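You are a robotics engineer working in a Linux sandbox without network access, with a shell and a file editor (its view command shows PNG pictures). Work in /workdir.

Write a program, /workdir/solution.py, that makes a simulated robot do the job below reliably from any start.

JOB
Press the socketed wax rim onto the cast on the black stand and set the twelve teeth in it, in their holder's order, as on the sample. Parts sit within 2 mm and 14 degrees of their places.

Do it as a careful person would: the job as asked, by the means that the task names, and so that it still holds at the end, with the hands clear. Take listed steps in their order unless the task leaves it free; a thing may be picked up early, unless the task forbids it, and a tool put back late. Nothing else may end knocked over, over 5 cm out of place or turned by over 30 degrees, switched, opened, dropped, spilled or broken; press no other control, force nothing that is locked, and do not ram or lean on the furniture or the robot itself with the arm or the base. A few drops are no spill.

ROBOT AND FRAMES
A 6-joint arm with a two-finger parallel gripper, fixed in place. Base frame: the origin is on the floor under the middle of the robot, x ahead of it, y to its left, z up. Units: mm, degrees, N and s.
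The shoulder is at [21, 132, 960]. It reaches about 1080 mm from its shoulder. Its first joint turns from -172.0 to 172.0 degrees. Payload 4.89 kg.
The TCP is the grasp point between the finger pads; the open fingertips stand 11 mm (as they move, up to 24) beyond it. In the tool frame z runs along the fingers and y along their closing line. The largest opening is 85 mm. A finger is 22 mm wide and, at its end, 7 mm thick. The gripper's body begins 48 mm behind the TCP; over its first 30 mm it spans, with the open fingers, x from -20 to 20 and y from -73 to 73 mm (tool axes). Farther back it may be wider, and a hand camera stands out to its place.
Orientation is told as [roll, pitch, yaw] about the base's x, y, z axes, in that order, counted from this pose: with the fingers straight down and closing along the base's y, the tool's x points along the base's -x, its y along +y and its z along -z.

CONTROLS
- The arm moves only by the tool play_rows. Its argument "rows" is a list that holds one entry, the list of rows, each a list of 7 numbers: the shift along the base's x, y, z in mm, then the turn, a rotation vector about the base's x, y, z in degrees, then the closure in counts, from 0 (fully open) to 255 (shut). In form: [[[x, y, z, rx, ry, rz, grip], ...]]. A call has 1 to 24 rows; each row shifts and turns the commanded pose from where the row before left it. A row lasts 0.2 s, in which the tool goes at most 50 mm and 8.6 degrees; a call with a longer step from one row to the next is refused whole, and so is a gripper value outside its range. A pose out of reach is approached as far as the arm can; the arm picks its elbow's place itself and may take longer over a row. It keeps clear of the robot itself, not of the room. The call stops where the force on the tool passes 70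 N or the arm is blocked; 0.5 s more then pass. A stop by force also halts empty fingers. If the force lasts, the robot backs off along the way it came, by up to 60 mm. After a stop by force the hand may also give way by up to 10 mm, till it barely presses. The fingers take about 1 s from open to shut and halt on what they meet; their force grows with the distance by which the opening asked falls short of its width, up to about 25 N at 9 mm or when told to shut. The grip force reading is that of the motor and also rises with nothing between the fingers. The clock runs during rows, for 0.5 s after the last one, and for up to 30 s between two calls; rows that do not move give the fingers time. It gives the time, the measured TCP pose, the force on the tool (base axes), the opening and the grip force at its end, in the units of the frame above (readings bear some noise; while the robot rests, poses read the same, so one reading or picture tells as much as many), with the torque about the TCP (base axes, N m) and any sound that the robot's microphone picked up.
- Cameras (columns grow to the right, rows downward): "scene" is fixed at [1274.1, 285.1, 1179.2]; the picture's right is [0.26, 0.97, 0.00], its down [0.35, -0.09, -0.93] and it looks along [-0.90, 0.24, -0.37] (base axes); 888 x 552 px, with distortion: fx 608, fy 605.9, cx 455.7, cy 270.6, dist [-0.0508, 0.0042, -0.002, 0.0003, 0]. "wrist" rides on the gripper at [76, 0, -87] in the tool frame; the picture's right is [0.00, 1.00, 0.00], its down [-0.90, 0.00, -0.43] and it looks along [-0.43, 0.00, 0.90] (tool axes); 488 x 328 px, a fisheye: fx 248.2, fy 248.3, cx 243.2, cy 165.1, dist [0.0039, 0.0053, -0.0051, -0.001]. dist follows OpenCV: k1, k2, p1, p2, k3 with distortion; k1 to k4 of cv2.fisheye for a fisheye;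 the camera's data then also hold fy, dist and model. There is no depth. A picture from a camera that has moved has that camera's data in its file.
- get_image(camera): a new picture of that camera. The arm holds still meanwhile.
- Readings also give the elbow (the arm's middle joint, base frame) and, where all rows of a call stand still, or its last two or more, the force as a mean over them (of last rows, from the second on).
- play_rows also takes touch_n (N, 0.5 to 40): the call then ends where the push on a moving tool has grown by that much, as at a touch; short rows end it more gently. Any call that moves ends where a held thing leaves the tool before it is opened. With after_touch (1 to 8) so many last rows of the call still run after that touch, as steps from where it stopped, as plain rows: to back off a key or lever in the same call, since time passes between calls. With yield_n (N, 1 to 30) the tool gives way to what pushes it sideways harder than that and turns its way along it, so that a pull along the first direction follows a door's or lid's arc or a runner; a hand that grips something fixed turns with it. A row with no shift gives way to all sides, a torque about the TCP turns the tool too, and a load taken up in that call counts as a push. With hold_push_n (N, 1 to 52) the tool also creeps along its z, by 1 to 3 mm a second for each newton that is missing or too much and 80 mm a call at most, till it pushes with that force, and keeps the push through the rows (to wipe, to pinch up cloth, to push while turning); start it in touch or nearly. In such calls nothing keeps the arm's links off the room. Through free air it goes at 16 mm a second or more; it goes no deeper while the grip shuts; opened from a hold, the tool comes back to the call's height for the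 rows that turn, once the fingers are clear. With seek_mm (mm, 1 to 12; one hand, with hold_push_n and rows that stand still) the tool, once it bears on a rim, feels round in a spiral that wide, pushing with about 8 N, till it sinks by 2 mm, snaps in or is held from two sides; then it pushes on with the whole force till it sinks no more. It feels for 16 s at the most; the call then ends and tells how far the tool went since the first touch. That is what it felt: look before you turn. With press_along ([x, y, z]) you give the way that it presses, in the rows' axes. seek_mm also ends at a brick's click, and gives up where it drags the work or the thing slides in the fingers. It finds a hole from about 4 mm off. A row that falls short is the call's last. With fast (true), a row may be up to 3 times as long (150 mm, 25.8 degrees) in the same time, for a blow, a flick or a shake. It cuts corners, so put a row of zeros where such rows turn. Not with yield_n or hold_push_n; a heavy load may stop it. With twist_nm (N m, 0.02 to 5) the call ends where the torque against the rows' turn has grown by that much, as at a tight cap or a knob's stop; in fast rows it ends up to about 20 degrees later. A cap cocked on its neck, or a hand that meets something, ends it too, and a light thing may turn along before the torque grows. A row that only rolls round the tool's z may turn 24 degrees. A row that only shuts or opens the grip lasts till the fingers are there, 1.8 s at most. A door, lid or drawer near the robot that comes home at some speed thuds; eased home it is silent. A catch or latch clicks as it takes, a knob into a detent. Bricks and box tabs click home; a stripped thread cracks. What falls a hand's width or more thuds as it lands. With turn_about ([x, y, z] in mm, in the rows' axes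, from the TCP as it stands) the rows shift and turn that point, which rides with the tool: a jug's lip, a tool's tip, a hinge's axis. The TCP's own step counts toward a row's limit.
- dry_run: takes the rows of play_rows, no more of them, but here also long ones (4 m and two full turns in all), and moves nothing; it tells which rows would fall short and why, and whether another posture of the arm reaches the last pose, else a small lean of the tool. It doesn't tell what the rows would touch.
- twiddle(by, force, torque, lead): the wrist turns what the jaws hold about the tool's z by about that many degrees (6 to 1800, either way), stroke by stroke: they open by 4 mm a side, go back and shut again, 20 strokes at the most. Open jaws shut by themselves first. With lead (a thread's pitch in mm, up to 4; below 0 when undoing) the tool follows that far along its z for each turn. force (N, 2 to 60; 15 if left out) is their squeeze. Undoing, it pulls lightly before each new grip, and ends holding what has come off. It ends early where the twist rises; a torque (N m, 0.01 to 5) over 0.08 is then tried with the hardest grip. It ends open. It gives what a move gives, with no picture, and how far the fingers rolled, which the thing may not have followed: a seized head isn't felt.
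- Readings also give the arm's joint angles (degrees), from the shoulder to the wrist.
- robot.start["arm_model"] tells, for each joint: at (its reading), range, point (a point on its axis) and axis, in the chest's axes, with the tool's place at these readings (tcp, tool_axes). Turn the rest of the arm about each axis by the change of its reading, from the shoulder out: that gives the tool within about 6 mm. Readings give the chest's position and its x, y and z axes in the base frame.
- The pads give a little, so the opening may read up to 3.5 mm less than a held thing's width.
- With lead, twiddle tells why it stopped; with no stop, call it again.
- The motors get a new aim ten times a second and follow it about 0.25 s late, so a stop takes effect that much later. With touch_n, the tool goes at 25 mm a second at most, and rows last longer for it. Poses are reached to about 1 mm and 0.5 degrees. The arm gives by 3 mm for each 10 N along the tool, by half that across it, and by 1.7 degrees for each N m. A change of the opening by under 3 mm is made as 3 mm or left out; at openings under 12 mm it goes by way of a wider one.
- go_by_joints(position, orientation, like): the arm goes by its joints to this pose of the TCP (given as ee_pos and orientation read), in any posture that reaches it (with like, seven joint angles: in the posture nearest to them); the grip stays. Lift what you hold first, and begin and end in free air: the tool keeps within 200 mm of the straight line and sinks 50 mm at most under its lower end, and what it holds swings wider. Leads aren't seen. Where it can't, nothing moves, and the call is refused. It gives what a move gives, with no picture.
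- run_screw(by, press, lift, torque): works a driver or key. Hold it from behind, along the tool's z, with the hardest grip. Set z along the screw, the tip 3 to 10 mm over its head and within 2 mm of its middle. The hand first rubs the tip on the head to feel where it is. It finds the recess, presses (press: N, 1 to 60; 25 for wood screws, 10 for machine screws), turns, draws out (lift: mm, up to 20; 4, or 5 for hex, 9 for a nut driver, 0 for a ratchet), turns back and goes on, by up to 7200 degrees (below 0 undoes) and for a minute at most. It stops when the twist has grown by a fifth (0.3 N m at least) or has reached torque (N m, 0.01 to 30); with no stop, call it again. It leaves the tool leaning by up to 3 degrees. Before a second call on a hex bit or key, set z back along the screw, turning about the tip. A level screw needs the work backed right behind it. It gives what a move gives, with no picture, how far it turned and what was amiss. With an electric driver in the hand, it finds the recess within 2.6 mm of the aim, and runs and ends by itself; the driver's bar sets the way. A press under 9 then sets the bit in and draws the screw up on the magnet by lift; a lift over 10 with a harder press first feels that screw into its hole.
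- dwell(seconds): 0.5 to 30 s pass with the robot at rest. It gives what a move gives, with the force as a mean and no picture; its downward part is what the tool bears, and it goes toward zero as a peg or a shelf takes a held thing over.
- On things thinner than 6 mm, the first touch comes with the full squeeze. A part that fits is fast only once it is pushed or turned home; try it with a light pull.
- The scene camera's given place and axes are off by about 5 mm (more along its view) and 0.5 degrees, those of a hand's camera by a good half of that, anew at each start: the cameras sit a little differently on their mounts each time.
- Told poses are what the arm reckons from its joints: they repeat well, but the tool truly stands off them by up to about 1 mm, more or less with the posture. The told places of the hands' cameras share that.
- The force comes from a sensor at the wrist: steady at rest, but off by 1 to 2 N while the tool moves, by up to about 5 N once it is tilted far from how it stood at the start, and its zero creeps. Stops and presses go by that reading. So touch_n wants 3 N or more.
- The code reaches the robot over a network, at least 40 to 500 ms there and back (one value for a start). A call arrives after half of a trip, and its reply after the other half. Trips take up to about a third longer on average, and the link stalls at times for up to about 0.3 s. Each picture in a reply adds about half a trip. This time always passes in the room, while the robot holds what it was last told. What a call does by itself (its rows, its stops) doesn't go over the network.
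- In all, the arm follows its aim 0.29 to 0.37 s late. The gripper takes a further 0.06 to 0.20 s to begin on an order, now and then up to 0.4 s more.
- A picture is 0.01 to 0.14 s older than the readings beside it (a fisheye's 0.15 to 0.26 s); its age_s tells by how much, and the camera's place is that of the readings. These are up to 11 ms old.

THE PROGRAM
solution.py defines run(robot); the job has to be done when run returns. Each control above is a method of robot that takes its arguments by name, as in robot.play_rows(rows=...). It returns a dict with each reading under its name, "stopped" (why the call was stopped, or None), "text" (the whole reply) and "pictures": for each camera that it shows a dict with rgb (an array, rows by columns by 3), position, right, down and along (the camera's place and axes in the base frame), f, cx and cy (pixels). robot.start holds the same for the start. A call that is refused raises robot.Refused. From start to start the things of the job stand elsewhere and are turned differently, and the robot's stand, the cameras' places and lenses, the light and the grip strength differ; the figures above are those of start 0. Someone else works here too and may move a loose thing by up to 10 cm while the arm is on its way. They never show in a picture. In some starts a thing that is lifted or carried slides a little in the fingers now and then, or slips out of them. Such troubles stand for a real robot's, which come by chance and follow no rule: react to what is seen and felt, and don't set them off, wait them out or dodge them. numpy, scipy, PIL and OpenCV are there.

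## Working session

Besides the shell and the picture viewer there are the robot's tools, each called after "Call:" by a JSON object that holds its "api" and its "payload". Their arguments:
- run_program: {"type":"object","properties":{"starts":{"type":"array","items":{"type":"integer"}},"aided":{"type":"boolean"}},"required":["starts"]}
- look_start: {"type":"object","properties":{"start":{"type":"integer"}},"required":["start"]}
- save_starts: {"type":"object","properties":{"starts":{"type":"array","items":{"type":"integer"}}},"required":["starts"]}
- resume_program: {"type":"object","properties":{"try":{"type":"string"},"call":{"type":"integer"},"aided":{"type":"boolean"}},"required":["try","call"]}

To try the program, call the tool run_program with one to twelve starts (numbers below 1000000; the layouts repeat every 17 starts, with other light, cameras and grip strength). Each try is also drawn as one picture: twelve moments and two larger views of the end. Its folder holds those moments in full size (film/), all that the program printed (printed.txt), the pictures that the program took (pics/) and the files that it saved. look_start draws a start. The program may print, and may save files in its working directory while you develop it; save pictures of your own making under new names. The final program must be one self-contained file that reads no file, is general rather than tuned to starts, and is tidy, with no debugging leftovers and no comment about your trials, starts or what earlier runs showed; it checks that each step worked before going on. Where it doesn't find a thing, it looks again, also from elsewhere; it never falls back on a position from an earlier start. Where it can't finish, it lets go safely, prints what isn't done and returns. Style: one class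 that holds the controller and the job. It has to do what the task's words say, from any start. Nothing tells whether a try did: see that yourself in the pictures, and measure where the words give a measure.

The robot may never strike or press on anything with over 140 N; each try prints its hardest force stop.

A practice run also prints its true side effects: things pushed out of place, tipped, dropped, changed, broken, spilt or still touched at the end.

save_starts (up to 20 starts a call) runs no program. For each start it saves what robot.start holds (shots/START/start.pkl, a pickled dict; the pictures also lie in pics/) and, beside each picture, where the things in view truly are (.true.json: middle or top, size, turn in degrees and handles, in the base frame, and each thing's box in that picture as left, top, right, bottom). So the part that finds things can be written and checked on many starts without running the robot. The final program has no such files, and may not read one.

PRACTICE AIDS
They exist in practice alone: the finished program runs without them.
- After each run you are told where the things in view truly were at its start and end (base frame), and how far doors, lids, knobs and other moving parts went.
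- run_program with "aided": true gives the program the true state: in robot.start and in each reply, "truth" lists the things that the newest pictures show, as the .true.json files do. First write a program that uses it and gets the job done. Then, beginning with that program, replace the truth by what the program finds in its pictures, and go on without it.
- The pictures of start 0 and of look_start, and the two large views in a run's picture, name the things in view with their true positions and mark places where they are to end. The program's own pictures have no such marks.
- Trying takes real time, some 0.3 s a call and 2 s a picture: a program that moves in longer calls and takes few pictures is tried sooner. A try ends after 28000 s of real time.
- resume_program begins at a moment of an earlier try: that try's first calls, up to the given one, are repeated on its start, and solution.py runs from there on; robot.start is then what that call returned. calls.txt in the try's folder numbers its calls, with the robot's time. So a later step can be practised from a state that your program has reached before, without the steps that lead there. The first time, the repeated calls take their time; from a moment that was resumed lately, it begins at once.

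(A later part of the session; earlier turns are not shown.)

View /workdir/v/a.png

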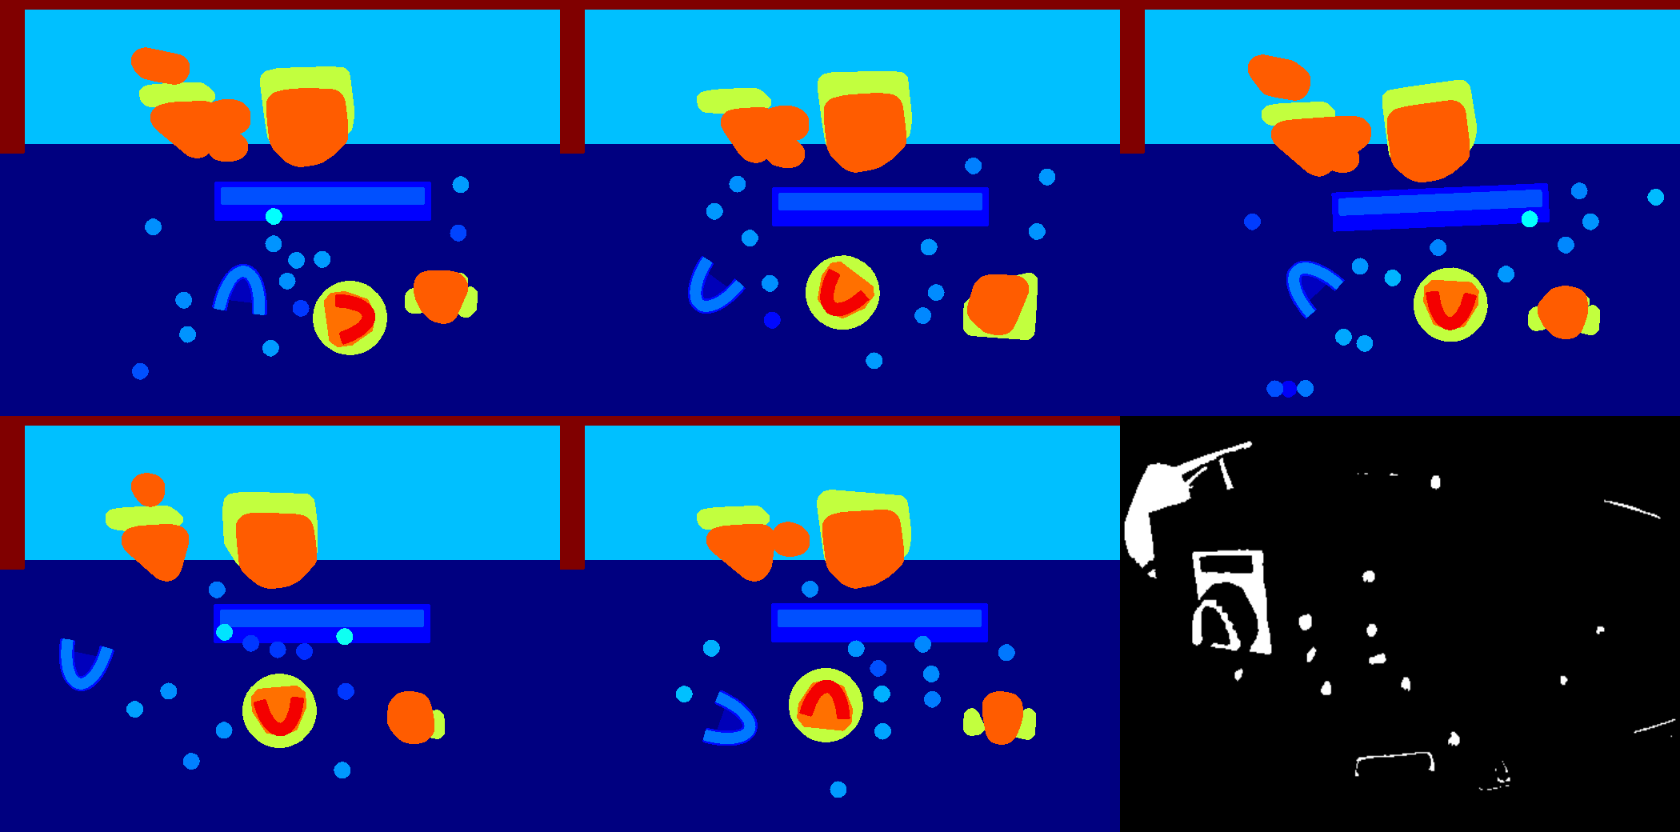

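```bash
cd /workdir && ls && ls dev runs && wc -l dev/main.py && sed -n 1,330p dev/main.py
```

```text
dev
pics
runs
shots
solution.py
start0
v
dev:
ba1.py
ba2.py
ba3.py
ba4.py
base.py
e1.py
e2.py
e3.py
e4.py
e5.py
e6.py
e7.py
e8.py
fake.py
g1.py
g2.py
g3.py
g4.py
lay.py
main.py
o1.py
o2.py
sh.pkl
t1.py
util.py
vis.py

runs:
002_start10
003_start0
004_start10
005_start12
005_start9
006_start12
006_start9
007_start1
007_start12
008_start10
009_start0
010_start0
011_start0
012_start0
013_start0
014_start17
014_start18
014_start19
014_start20
014_start21
014_start22
014_start23
014_start24
014_start25
014_start26
014_start27
014_start28
1314 dev/main.py
"""Press a socketed wax rim onto its cast and set the twelve teeth in it.

Poses are 4 x 4 matrices in the base frame, in mm and degrees. Things are
measured by fitting their outlines to pictures of the wrist camera, and all
motions are checked against a height map of the bench.
"""
from functools import lru_cache
from itertools import combinations, product
from types import SimpleNamespace

import cv2
import numpy as np
from numpy.linalg import inv, norm
from scipy.spatial.transform import Rotation

BENCH_HEIGHT = 780.0   # first guess, measured once the cast is found
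TIP = 24.3             # nearly shut fingertips beyond the TCP
OPEN = 85.0
MAP = 600              # half the side of the height map, one cell a mm
MARGINS = (1, 2, 5)    # sideways room tried when a pose is planned
UP = np.array([0.0, 0.0, 1.0])

# Rim: origin on its top face, the front of the arch toward -y.
RIM_HEIGHT = 15.7
SEAT_HEIGHT = 65.5
SOCKET_DEPTH = 4.8
HALF_ARCH = [  # kind, x, y, direction of the arch, length, width
    ("molar", 23.45, 12.10, 79.8, 7.7, 6.6),
    ("premolar", 21.41, 3.03, 74.4, 4.3, 6.4),
    ("premolar", 19.06, -4.20, 69.0, 4.3, 6.4),
    ("canine", 15.68, -11.47, 61.0, 4.5, 5.4),
    ("narrow incisor", 11.22, -17.93, 48.4, 4.1, 3.5),
    ("wide incisor", 4.68, -23.04, 24.3, 5.8, 4.2),
]
SOCKETS = HALF_ARCH + [(k, -x, y, -a, l, w) for k, x, y, a, l, w in HALF_ARCH[::-1]]
NUMBERS = (16, 15, 14, 13, 12, 11, 21, 22, 23, 24, 25, 26)

# Teeth: origin under the peg, x along the arch. Each has the half sizes of
# its peg, then heights, half lengths and half widths of rings of its crown.
TEETH = {
    "molar": ((3.7, 3.1),
              (4.5, 5.5, 6.9, 8.3, 9.4, 10.5, 11.4, 12.4),
              (3.9, 4.64, 4.99, 5.24, 5.23, 5.08, 4.5, 3.4),
              (4.26, 4.84, 5.21, 5.42, 5.3, 5.16, 4.5, 3.4)),
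    "premolar": ((2.05, 3.03),
                 (4.4, 5.2, 6.0, 7.8, 9.3, 10.7, 11.8, 12.9),
                 (2.5, 2.9, 3.19, 3.5, 3.52, 3.47, 2.8, 1.5),
                 (3.7, 4.05, 4.31, 4.6, 4.63, 4.4, 3.8, 3.0)),
    "canine": ((2.19, 2.57),
               (4.6, 6.1, 8.2, 10.3, 12.0, 13.7, 14.9, 15.5),
               (2.81, 3.55, 3.91, 3.81, 3.41, 2.24, 1.0, 0.3),
               (3.06, 3.74, 3.98, 3.59, 2.92, 1.94, 0.9, 0.3)),
    "narrow incisor": ((1.97, 1.66),
                       (4.35, 5.7, 7.4, 9.2, 10.7, 12.1, 13.2, 13.7),
                       (2.25, 2.8, 3.14, 3.29, 3.32, 3.28, 3.1, 2.6),
                       (1.98, 2.89, 2.8, 2.41, 1.97, 1.45, 0.85, 0.4)),
    "wide incisor": ((2.76, 2.0),
                     (4.4, 5.9, 7.9, 9.9, 11.7, 13.3, 14.5, 15.1),
                     (3.11, 3.63, 4.07, 4.25, 4.32, 4.3, 4.03, 3.5),
                     (2.54, 3.26, 3.09, 2.66, 2.18, 1.59, 1.02, 0.4)),
}

# How far a fit may move a thing: spreads of its shift and of its turn.
FREE = (3, 3, 3, 10, 10, 10)
LEVEL = (5, 5, 5, 0.05, 0.05, 10)
SLIDING = (3, 3, 0.02, 0.05, 0.05, 4)


# ---------------------------------------------------------------- geometry

def frame(at=(0, 0, 0), yaw=0, pitch=0, roll=0):
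    pose = np.eye(4)
    pose[:3, :3] = Rotation.from_euler("xyz", (roll, pitch, yaw), degrees=True).as_matrix()
    pose[:3, 3] = at
    return pose


def moved(pose, shift=(0, 0, 0), turn=None, about=None):
    """The pose turned (rotation vector) about a point, then shifted."""
    new = pose.copy()
    if turn is not None:
        about = pose[:3, 3] if about is None else about
        matrix = Rotation.from_rotvec(turn, degrees=True).as_matrix()
        new[:3, :3] = matrix @ pose[:3, :3]
        new[:3, 3] = about + matrix @ (pose[:3, 3] - about)
    new[:3, 3] += shift
    return new


def place(pose, points):
    return np.asarray(points, float) @ pose[:3, :3].T + pose[:3, 3]


def turn_between(a, b):
    return Rotation.from_matrix(b[:3, :3] @ a[:3, :3].T).as_rotvec(degrees=True)


def swing(a, b):
    """The shortest turn that takes direction a to direction b."""
    axis = np.cross(a, b)
    return unit(axis) * np.degrees(np.arctan2(norm(axis), a @ b))


def unit(vectors):
    return vectors / (norm(vectors, axis=-1, keepdims=True) + 1e-12)


def heading(vector):
    return np.degrees(np.arctan2(vector[1], vector[0]))


def wrap(angle):
    return (angle + 180) % 360 - 180


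def tilt(pose):
    return norm(swing(UP, pose[:3, 2]))


def tooth_angle(a, b):
    """The angle between two poses of a tooth, whose front is like its back."""
    return min(norm(turn_between(a, b)), norm(turn_between(a @ HALF_TURN, b)))


DOWN = frame(pitch=180)
HALF_TURN = frame(yaw=180)


# ------------------------------------------------------------------ shapes

def arch(angles):
    """Points on the middle line of the rim's wall, and outward normals."""
    sin, cos = np.sin(angles), np.cos(angles)
    return (np.c_[25.41 * sin, 34.62 - 58.62 * cos, 0 * sin],
            unit(np.c_[sin / 25.41, -cos / 58.62, 0 * sin]))


def socket_pose(index):
    """A seated tooth in the rim's frame; x points to the tooth set before."""
    _, x, y, direction, _, _ = SOCKETS[index]
    return frame((x, y, -SOCKET_DEPTH), direction)


def ring(z, a, b, power=2.0):
    angles = np.linspace(0, 2 * np.pi, 32, endpoint=False)
    cos, sin = np.cos(angles), np.sin(angles)
    radius = (abs(cos) ** power + abs(sin) ** power) ** (-1 / power)
    return np.c_[a * cos * radius, b * sin * radius, z + 0 * cos]


@lru_cache(None)
def rim_edges():
    """Points on the edges of the rim's top face, and normals off the face."""
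    line, out = arch(np.linspace(-1.3, 1.3, 53))
    points, normals = [line + 5.9 * out, line - 5.9 * out], [out, -out]
    cap = ring(0, 1, 1)[:17]
    for side in (1, -1):
        points.append((24.6 * side, 20.4, 0) + 5.85 * cap)
        normals.append(cap)
    sides = np.array([(1, 0, 0), (0, 1, 0), (-1, 0, 0), (0, -1, 0)])
    for (_, x, y, direction, length, width), share in product(SOCKETS, (-0.5, 0, 0.5)):
        pose = frame((x, y, 0), direction)
        square = sides + share * np.roll(sides, 1, axis=0)
        points.append(place(pose, square * (length / 2, width / 2, 0)))
        normals.append(-sides @ pose[:3, :3].T)
    return np.vstack(points), np.vstack(normals)


@lru_cache(None)
def solids(kind):
    """The corners of the convex parts of a thing."""
    if kind == "rim":
        top = rim_edges()[0]
        return [np.vstack([top, top * 1.08 - RIM_HEIGHT * UP])]
    if kind == "cast":
        half = [(24.78, 28.33), (32.85, 19.83), (32.71, 1.88), (18.82, -24.87), (0, -30.26)]
        block = np.array([(s * x, y, z) for x, y in half for s in (1, -1) for z in (36, 48.8)])
        line, out = arch(np.linspace(-1.2, 1.2, 17))
        ridge = np.stack([line + (0, 0.3, 49.8) + 6.8 * (np.cos(a) * out + np.sin(a) * UP)
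                          for a in np.linspace(0, np.pi, 9)], axis=1)
        return [block] + [ridge[i:i + 3].reshape(-1, 3) for i in range(0, 16, 2)]
    (a, b), *rings = TEETH[kind]
    peg = np.vstack([ring(0, a, b, 7), ring(rings[0][0] + 0.3, a + 0.05, b + 0.05, 7)])
    return [peg, np.vstack([ring(*sizes, 2.9) for sizes in zip(*rings)])]


@lru_cache(None)
def corners(kind):
    return np.vstack(solids(kind))


def box(x, y, z, step):
    """Points over the faces of a box."""
    ticks = [np.linspace(a, b, int(np.ceil((b - a) / step)) + 1) for a, b in (x, y, z)]
    grid = np.stack(np.meshgrid(*ticks), -1).reshape(-1, 3)
    return grid[((grid == grid[0]) | (grid == grid[-1])).any(1)]


@lru_cache(None)
def fingers(opening):
    """The parts of both fingers in the tool's frame."""
    tip = np.interp(opening, (0, 20, 52, 75, 85), (TIP, TIP, 21, 15, 11))
    y = opening / 2
    parts = [box((-11, 11), (y, y + 7.5), (tip - 38, tip), 2.8),
             box((-8, 8), (y + 7.5, y + 13.5), (tip - 40, tip - 6), 4),
             box((-15, 15), (y, y + 35), (tip - 66, tip - 40), 8)]
    return parts + [part * (1, -1, 1) for part in parts]


@lru_cache(None)
def hand(opening):
    """Points on the fingers, the gripper's body, the camera and the wrist."""
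    return np.vstack(fingers(opening) + [
        box((-21, 21), (-76, 76), (-100, -42), 12),
        box((-56, 43), (-43, 43), (-125, -82), 12),
        box((60, 103), (-16, 16), (-122, -84), 9),
        box((-46, 46), (-46, 46), (-300, -125), 24)])


# ---------------------------------------------------------------- pictures

def sample(image, pixels, how=cv2.INTER_LINEAR):
    return cv2.remap(image, pixels.astype(np.float32), None, how,
                     borderMode=cv2.BORDER_REPLICATE)


def disc(radius):
    return cv2.getStructuringElement(cv2.MORPH_ELLIPSE, (2 * radius + 1,) * 2)


def fill(image, pixels, value):
    """Paint the convex hull of the pixels."""
    hull = cv2.convexHull(np.round(16 * pixels).astype(np.int32))
    cv2.fillConvexPoly(image, hull, value, shift=4)


def patches(mask, least, most):
    """The pixels (column, row) of each connected patch within these sizes."""
    _, labels, stats, _ = cv2.connectedComponentsWithStats(mask.astype(np.uint8))
    return [np.argwhere(labels[y:y + h, x:x + w] == i)[:, ::-1] + (x, y)
            for i, (x, y, w, h, area) in enumerate(stats) if i and least <= area <= most]


def silhouette(parts, step):
    """Sample the outline of the union of convex sets of pixels.

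    Gives for each sample the two corners that it lies between, how far
    along it lies, and its outward normal.
    """
    found, sides, first = [], [], 0
    for pixels in parts:
        a = cv2.convexHull(pixels.astype(np.float32), returnPoints=False)[:, 0]
        b = np.roll(a, -1)
        run = pixels[b] - pixels[a]
        normal = unit(run[:, ::-1] * (1, -1))
        ends = np.r_[0, np.cumsum(norm(run, axis=1))]
        along = np.arange(step / 2, ends[-1], step)
        k = np.searchsorted(ends, along) - 1
        share = ((along - ends[k]) / (ends[k + 1] - ends[k]))[:, None]
        found.append((pixels[a[k]] + share * run[k],
                      a[k] + first, b[k] + first, share, normal[k]))
        sides.append((normal, (normal * pixels[a]).sum(1)))
        first += len(pixels)
    kept = []
    for i, (pixels, *columns) in enumerate(found):
        outside = np.ones(len(pixels), bool)
        for normal, offset in sides[:i] + sides[i + 1:]:
            outside &= (pixels @ normal.T - offset).max(1) > 0
        kept.append([column[outside] for column in columns])
    return [np.concatenate(column) for column in zip(*kept)]


def find_edges(image, pixels, normals, reach):
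    """How far along each normal the image falls most steeply, and a weight."""
    steps = np.arange(-reach - 1, reach + 1.01, 0.25)
    profile = sample(image, pixels[:, None] + normals[:, None] * steps[:, None],
                     cv2.INTER_CUBIC)
    fall = profile[:, :-6] - profile[:, 6:]
    k = np.argmax(fall[:, 1:-1], axis=1) + 1
    before, peak, after = (fall[np.arange(len(k)), k + d] for d in (-1, 0, 1))
    fine = (before - after) / np.minimum(before - 2 * peak + after, -1e-6) / 8
    real = (peak >= before) & (peak >= after) & (peak > 4)
    return steps[k + 3] + np.clip(fine, -0.25, 0.25), real * np.clip(peak / 18, 0, 1)


def best_shift(image, pixels, normals, reach):
    """The shift of an outline that puts it on the most contrast, and that."""
    ticks = np.arange(-reach, reach + 1)
    shifts = np.stack(np.meshgrid(ticks, ticks), -1).reshape(-1, 1, 2)
    fall = (sample(image, pixels + shifts - 1.5 * normals)
            - sample(image, pixels + shifts + 1.5 * normals))
    score = np.clip(fall, -30, 30).mean(1) - 0.1 * norm(shifts[:, 0], axis=1)
    return shifts[np.argmax(score), 0], score.max()


class DentureSetter:
    """The arm's controller, the perception and the job."""

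    def __init__(self, robot):
        self.robot = robot
        self.state = robot.start
        self.opening = OPEN
        self.snapped = False
        self.base = np.add(self.state["chest position"], self.state["arm_model"]["point"][0])
        picture = self.state["pictures"]["wrist"]
        self.focal = np.array([picture["f"], picture["fy"]])
        self.centre = np.array([picture["cx"], picture["cy"]])
        self.lens = np.r_[np.asarray(picture["dist"])[::-1], 1]
        camera = frame(picture["position"])
        camera[:3, :3] = Rotation.from_matrix(
            np.c_[picture["right"], picture["down"], picture["along"]]).as_matrix()
        self.eye = inv(self.tool) @ camera
        self.white = None
        self.bench = frame((0, 0, BENCH_HEIGHT))
        self.ground = np.full((2 * MAP, 2 * MAP), 120, np.float32)
        self.maps = [self.ground]
        self.cast = self.rim = self.busy = None
        self.held = self.hold = self.gripped = None
        self.rim_fast = False
        self.loose = []
        self.seated = {}

    # ------------------------------------------------------------ the arm

    @property
    def tool(self):
        return frame(self.state["ee_pos"], *self.state["orientation"][::-1]) @ DOWN

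    def posture(self, pose):
        """The arm's spare reach, first and last joint and inner wrist joint."""
```

```bash
cd /workdir && sed -n 330,680p dev/main.py
```

```text
        """The arm's spare reach, first and last joint and inner wrist joint."""
        wrist = pose[:3, 3] - 242 * pose[:3, 2] - self.base
        first = np.arctan2(wrist[1], wrist[0]) - np.arcsin(133.3 / max(norm(wrist[:2]), 134))
        out = np.array([np.cos(first), np.sin(first), 0])
        link = unit(out * pose[2, 2] - UP * (out @ pose[:3, 2]))
        joint = wrist + 100 * link
        return SimpleNamespace(spare=814 - np.hypot(joint @ out, joint[2]),
                               first=np.degrees(first), last=-heading(link @ pose[:3, :3]),
                               joint=joint + self.base)

    def reaches(self, pose, lift=0):
        arm = self.posture(moved(pose, lift * UP))
        limit = 171 if pose[2, 2] < -0.97 else 160
        around = arm.joint + ring(0, 45, 45)
        return (arm.spare > 0 and abs(arm.last) < limit
                and self.above(around, self.maps[-1]).min() > 62)

    def between(self, a, b, step):
        """Poses from a to b, turning the way that the last joint allows."""
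        leans = [swing(-UP, pose[:3, 2]) for pose in (a, b)]
        yaws = [heading(-moved(pose, turn=-lean)[:3, 0]) for pose, lean in zip((a, b), leans)]
        arm_a, arm_b = self.posture(a), self.posture(b)
        spin = arm_b.first - arm_b.last - arm_a.first + arm_a.last
        spin += wrap(yaws[1] - yaws[0] - spin)
        shift, lean = b[:3, 3] - a[:3, 3], leans[1] - leans[0]
        angle = np.hypot(spin, norm(lean)) + 0.4 * min(abs(spin), norm(lean))
        count = int(max(norm(shift) / step, angle / 8.3)) + 1
        return [moved(frame(a[:3, 3] + t * shift, yaws[0] + t * spin) @ DOWN,
                      turn=leans[0] + t * lean) for t in np.arange(1, count + 1) / count]

    def drawn_in(self, pose):
        """The pose, shifted toward the robot as far as its reach demands."""
        inward = unit((self.base - pose[:3, 3]) * (1, 1, 0))
        for _ in range(3):
            pose = moved(pose, inward * max(0, -1 - self.posture(pose).spare))
        return pose

    def row(self, shift=(0, 0, 0), turn=(0, 0, 0)):
        closure = int(np.clip(round(255 - 3 * self.opening), 0, 255))
        return [*map(float, shift), *map(float, turn), closure]

    def rows(self, a, b, step):
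        poses = [a] + [self.drawn_in(pose) for pose in self.between(a, b, step)]
        return [self.row(q[:3, 3] - p[:3, 3], turn_between(p, q))
                for p, q in zip(poses, poses[1:])]

    def play(self, rows, **options):
        """Run the rows; False if something stopped them."""
        for i in range(0, len(rows), 24):
            self.state = self.robot.play_rows(rows=[rows[i:i + 24]], **options)
            self.snapped |= any(line.startswith("heard") and "snap" in line
                                for line in self.state["text"].splitlines())
            if self.held:
                self.held.pose = self.tool @ self.hold
            if self.state["stopped"]:
                return False
        return True

    def glide(self, goal, step=20, **options):
        return self.play(self.rows(self.tool, goal, step) + [self.row()], **options)

    def trim(self, goal):
        """Take out what the arm's coarse steps have left of a move."""
        for _ in range(3):
            if (abs(goal[:3, 3] - self.tool[:3, 3]).max() < 0.7
                    and norm(turn_between(self.tool, goal)) < 1):
                return
            self.glide(goal, touch_n=4)

    def rise(self, height):
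        goal = moved(self.tool, height * UP)
        if not self.glide(goal, 6):
            self.glide(goal, 6)

    def feel_down(self, depth, step=1.0):
        """Go straight down; True if something was touched."""
        count = int(depth / step) + 1
        rows = [self.row(-depth / count * UP)] * count
        return not self.play(rows + [self.row()], touch_n=3)

    def jaws(self, opening):
        self.opening = opening
        self.play([self.row()])

    def travel(self, goal, opening=None):
        """Go up, over everything on the way, and down to the goal."""
        goal = self.drawn_in(goal)
        opening = self.opening if opening is None else opening
        for _ in range(3):
            here = self.tool
            floor = 50 if norm(goal[:2, 3] - here[:2, 3]) > 150 else 10
            floor = 62 if self.held and self.held is self.rim else floor
            heights = np.maximum(self.maps[-1], floor)
            level = (20 if self.held else 10) + max(
                pose[2, 3] - self.room(pose, width, heights)
                for pose in [here] + self.between(here, goal, 10)
                for width in (self.opening, opening))
            a, b = (self.drawn_in(moved(pose, max(0, level - pose[2, 3]) * UP))
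                    for pose in (here, goal))
            rows = self.rows(here, a, 25)
            self.opening = opening
            rows += [self.row()] + self.rows(a, b, 40) + [self.row()]
            self.play(rows + self.rows(b, goal, 25) + [self.row()])
            if norm(self.state["ft_force"]) > 15:
                break
            if norm(goal[:3, 3] - self.tool[:3, 3]) < 3 and norm(turn_between(self.tool, goal)) < 2:
                return
        raise RuntimeError("the arm did not get to its goal")

    # --------------------------------------------------------- the camera

    def look(self):
        """Take a picture, and work out its colour channels."""
        rgb = self.robot.get_image(camera="wrist")["pictures"]["wrist"]["rgb"]
        return self.develop(np.asarray(rgb, np.float32), self.tool, self.state["grip_width"])

    def develop(self, rgb, pose, opening):
        middle = rgb[90:200:2, 120:370:2].reshape(-1, 3)
        light = middle.mean(1)
        grey = (np.ptp(middle, axis=1) < 0.35 * light) & (light > 15) & (light < 190)
        white = np.median(middle[grey] / light[grey, None], axis=0) if grey.any() else np.ones(3)
        rgb = (rgb / (white if self.white is None else self.white)).astype(np.float32)
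        r, g, b = cv2.split(rgb)
        view = SimpleNamespace(pose=pose, opening=round(opening), white=white,
                               rim=0.6 * r + 0.4 * g, cast=2 * (g - r),
                               tooth=(r + g + b) / 3 + 2.5 * (np.minimum(r, g) - b))
        r, g, b = cv2.split(cv2.GaussianBlur(rgb, (0, 0), 0.8))
        view.light = (r + g + b) / 3 + 10
        view.yellow = (np.minimum(r, g) - b) / view.light
        view.red = (r - g) / view.light
        view.teal = (np.minimum(g, b) - r) / view.light
        view.colour = np.ptp([r, g, b], axis=0) / view.light
        return view

    def project(self, view, points):
        q = place(inv(view.pose @ self.eye), points)
        radius = norm(q[..., :2], axis=-1, keepdims=True) + 1e-9
        angle = np.minimum(np.arctan2(radius, q[..., 2:]), 1.4)
        return q[..., :2] / radius * angle * np.polyval(self.lens, angle ** 2) * self.focal \
            + self.centre

    def rays(self, view, pixels):
        """The camera's place and the directions in which it sees the pixels."""
        camera = view.pose @ self.eye
        flat = (pixels - self.centre) / self.focal
        angle = radius = norm(flat, axis=-1, keepdims=True) + 1e-9
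        for _ in range(3):
            angle = radius / np.polyval(self.lens, np.minimum(angle, 1.4) ** 2)
        local = np.concatenate([flat / radius * np.sin(angle), np.cos(angle)], -1)
        return camera[:3, 3], local @ camera[:3, :3].T

    def aim(self, point, yaw, lean, elevation, distance):
        """The tool pose, camera side leaning down, that looks at a point."""
        pose = frame(point, yaw, -lean) @ DOWN
        sight = frame(yaw=yaw, pitch=elevation)[:3, 0]
        return moved(pose, -distance * sight - pose[:3, :3] @ self.eye[:3, 3])

    def hidden(self, view, things=()):
        """A mask of the picture's border, the fingers and the given things."""
        mask = np.ones(view.light.shape, np.uint8)
        cv2.circle(mask, tuple(int(c) for c in self.centre), int(1.03 * self.focal[0]), 0, -1)
        mask[[0, 1, -2, -1]] = mask[:, [0, 1, -2, -1]] = 1
        for thing in things:
            fill(mask, self.project(view, place(thing.pose, corners(thing.kind))), 1)
        mask = cv2.dilate(mask, disc(2))
        for part in fingers(view.opening + 3):
            fill(mask, self.project(view, place(view.pose, part)), 1)
        return mask

    def outline(self, kind, pose, view):
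        """Points of a thing's outline, their pixels and their normals."""
        if kind == "rim":
            points, out = rim_edges()
            pixels = self.project(view, place(pose, points))
            along = self.project(view, place(pose, points + 0.1 * np.cross(out, UP))) - pixels
            return place(pose, points), pixels, unit(along[:, ::-1] * (1, -1))
        parts = [self.project(view, place(pose, part)) for part in solids(kind)]
        a, b, share, normals = silhouette(parts, 4 if kind == "cast" else 1.5)
        points = place(pose, corners(kind)[a] * (1 - share) + corners(kind)[b] * share)
        return points, self.project(view, points), normals

    def edges(self, thing, view, mask, reach, jump):
        """Match the visible outline to the picture.

        Gives the outline's points, the normals of the planes of sight through
        their edges (scaled to pixels a mm), their misses and their weights.
        """
        points, pixels, normals = self.outline(thing.kind, thing.pose, view)
        seen = sample(mask, pixels[None], cv2.INTER_NEAREST)[0] == 0
        if thing.kind in TEETH and self.rim_fast:
            local = place(inv(self.rim.pose), points)
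            middle = place(inv(self.rim.pose) @ thing.pose, 8 * UP)
            seen &= (local[:, 2] > 0.5) | (middle[2] < 0) | (norm(middle) > 40)
        if seen.sum() < 8:
            return None
        points, pixels, normals = points[seen], pixels[seen], normals[seen]
        image = getattr(view, thing.kind, view.tooth)
        shift = best_shift(image, pixels, normals, jump)[0] if jump else np.zeros(2)
        miss, weight = find_edges(image, pixels + shift, normals, reach)
        origin, sight = self.rays(view, pixels)
        along = self.rays(view, pixels + normals[:, ::-1] * (1, -1))[1]
        across = self.rays(view, pixels + normals)[1]
        planes = unit(np.cross(sight, along))
        planes /= ((planes * across).sum(1) * norm(points - origin, axis=1))[:, None]
        return points, planes, miss + normals @ shift, weight

    def fit(self, thing, views, spread, jump=0, axes=np.eye(3), calibrate=False):
        """Fit a thing's pose, and if asked the camera's mount, to pictures.

        The spread holds in the given axes; jump is how many pixels off the
        outline may be at first. Gives the misfit, from 0 (perfect) to 1.
        """
        others = [t for t in (*self.seated.values(), self.held) if t and t is not thing]
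        masks = [self.hidden(view, others) for view in views]
        views = [SimpleNamespace(**vars(view)) for view in views]
        spreads = np.r_[spread, np.repeat((3, 0.4), 3) if calibrate else np.full(6, 1e-4), 0.1,
                        np.full(3 * len(views), 0.08 if len(views) > 1 else 1e-4)]
        total = np.zeros(len(spreads))
        misfit = 1.0
        rounds = [(3, 6, jump)] * (3 if calibrate else 1)
        for reach, scale, leap in rounds + [(3, 1.5, 0), (2, 1, 0), (2, 0.6, 0), (1.5, 0.5, 0)]:
            matrix, vector = np.diag(spreads ** -2), -total / spreads ** 2
            misses = []
            for i, (view, mask) in enumerate(zip(views, masks)):
                found = self.edges(thing, view, mask, reach, leap)
                if found is None:
                    continue
                points, planes, miss, weight = found
                miss = miss - total[12]
                camera = view.pose @ self.eye
                slopes = np.c_[
                    planes @ axes, np.radians(np.cross(points - thing.pose[:3, 3], planes)) @ axes,
                    -planes @ view.pose[:3, :3],
                    -np.radians(np.cross(points - camera[:3, 3], planes)) @ view.pose[:3, :3],
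                    np.ones(len(miss)), -planes]
                weighted = slopes.T * weight / (1 + (miss / scale) ** 2) / 0.6 ** 2
                index = np.r_[:13, 13 + 3 * i:16 + 3 * i]
                matrix[np.ix_(index, index)] += weighted @ slopes
                vector[index] += weighted @ miss
                misses.append(np.where(weight > 0.3, miss ** 2 / (miss ** 2 + 0.5), 1))
            if not misses:
                return 1.0
            step = np.linalg.solve(matrix, vector)
            total += step
            thing.pose = moved(thing.pose, axes @ step[:3], axes @ step[3:6])
            if calibrate:
                self.eye = moved(self.eye, step[6:9], step[9:12])
            for view, shift in zip(views, step[13:].reshape(-1, 3)):
                view.pose = moved(view.pose, shift)
            misfit = np.concatenate(misses).mean()
        return misfit

    def find_yaw(self, thing, view):
        """Find how the cast or the rim is turned, from a picture from above."""
        trials = []
        for yaw in range(0, 360, 5):
            pose = frame(thing.pose[:3, 3], yaw)
            _, pixels, normals = self.outline(thing.kind, pose, view)
            score = best_shift(getattr(view, thing.kind), pixels[::2], normals[::2], 24)[1]
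            trials.append(SimpleNamespace(kind=thing.kind, pose=pose, score=score))
        trials.sort(key=lambda trial: -trial.score)
        thing.pose = min(trials[:8], key=lambda trial: self.fit(trial, [view], LEVEL, 24)).pose

    # ----------------------------------------------------- the height map

    def cells(self, points):
        return place(inv(self.bench), points)[..., :2] + MAP

    def above(self, points, heights):
        """How high each point is over a height map."""
        x, y = np.clip(np.round(self.cells(points)), 0, 2 * MAP - 1).astype(int).T
        return points[..., 2] - self.bench[2, 3] - heights[y, x]

    def room(self, pose, opening, heights):
        return self.above(place(pose, hand(round(opening))), heights).min()

    def chart(self, without=None):
        """Enter the stand, the rim and the teeth in the height maps."""
        blocks = []
        if self.cast:
            blocks += [place(self.cast.pose, part)
                       for part in [ring(36, 45, 45), *solids("cast")]]
        if self.rim and self.rim is not without:
            line, out = arch(np.linspace(-1.42, 1.42, 25))
            for half, drop in ((5.5, 0), (8, 7)):
                wall = np.stack([line + half * out, line - half * out], axis=1) - drop * UP
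                blocks += [place(self.rim.pose, wall[i:i + 2].reshape(-1, 3)) for i in range(24)]
            blocks.append(place(self.rim.pose, line[2:-2] - 12 * UP))
        blocks += [place(tooth.pose, corners(tooth.kind) if tooth.kind else ring(17, 9, 9))
                   for tooth in (*self.loose, *self.seated.values()) if tooth is not without]
        heights = np.zeros_like(self.ground)
        for block in sorted(blocks, key=lambda points: points[:, 2].max()):
            fill(heights, self.cells(block), float(block[:, 2].max() - self.bench[2, 3]))
        heights = np.maximum(heights, self.ground)
        self.maps = [cv2.dilate(heights, disc(margin)) for margin in MARGINS]

    def top_view(self, views, channel, height):
        """A channel of each picture laid on a level plane; NaN where unseen."""
        x, y = np.meshgrid(*[np.arange(-MAP, MAP, 4) + 1.5] * 2)
        plane = place(self.bench, np.stack([x, y, height + 0 * x], -1))
        layers = []
        for view in views:
            pixels = cv2.resize(self.project(view, plane), None, fx=4, fy=4)
            unseen = cv2.dilate(self.hidden(view), disc(12)) > 0
            unseen[240:] = True
            layers.append(sample(np.where(unseen, np.float32("nan"), getattr(view, channel)),
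                                 pixels))
        return np.array(layers)

    def footprint(self, views, channel, height):
        """The least value that any picture shows for each cell of a plane."""
        return np.nan_to_num(np.fmin.reduce(self.top_view(views, channel, height)))

    def find_holder(self, views):
        """The pose of the holder's red strip, y pointing away from the robot."""
        for patch in patches(self.footprint(views, "red", 13) > 0.6, 2500, 8000):
            middle, size, angle = cv2.minAreaRect(patch.astype(np.float32))
            if 215 < max(size) < 290 and min(size) < 34:
                pose = self.bench @ frame((middle[0] - MAP, middle[1] - MAP, 0),
                                          angle + 90 * (size[0] < size[1]))
                return pose if pose[:2, 1] @ pose[:2, 3] > 0 else pose @ HALF_TURN
        return None

    def map_ground(self, views):
        """Map the holder and all that stands about on the bench."""
        ground = np.zeros_like(self.ground)
        ground[MAP + 72:] = 20
        ground[MAP + 240:] = ground[MAP + 60:, :MAP - 370] = 200
        holder = self.find_holder(views)
        holder = self.bench if holder is None else holder
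        for x, y, height in (((-134, 134), (-29, 17), 8), ((-126, 126), (-9.5, 9.5), 13)):
            fill(ground, self.cells(place(holder, box(x, y, (0, 1), 300))), height)
        for level, height, spare in ((1, 36, 1), (38, 50, 9)):
            mask = (self.footprint(views, "colour", level) > 0.2).astype(np.uint8)
            outlines = cv2.findContours(mask, cv2.RETR_EXTERNAL, cv2.CHAIN_APPROX_SIMPLE)[0]
            cv2.drawContours(mask, outlines, -1, 1, -1)
            mask = cv2.morphologyEx(mask * ~np.isin(ground, (8, 13)), cv2.MORPH_OPEN, disc(7))
            blocks = np.zeros_like(ground)
            for patch in patches(mask, 300, 15000):
                middle = patch.mean(0)
                if (abs(middle - MAP) < (250, 190)).all() and all(
                        norm(middle - self.cells(thing.pose[:3, 3])) > 35
                        for thing in (self.cast, self.rim)):
                    fill(blocks, patch, height)
            ground = np.maximum(ground, cv2.dilate(blocks, disc(spare)))
        self.ground = ground

    # ----------------------------------------------------- finding things

    def find_bench(self):
        """Look round for the tooth holder; the bench is mapped from there."""
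```

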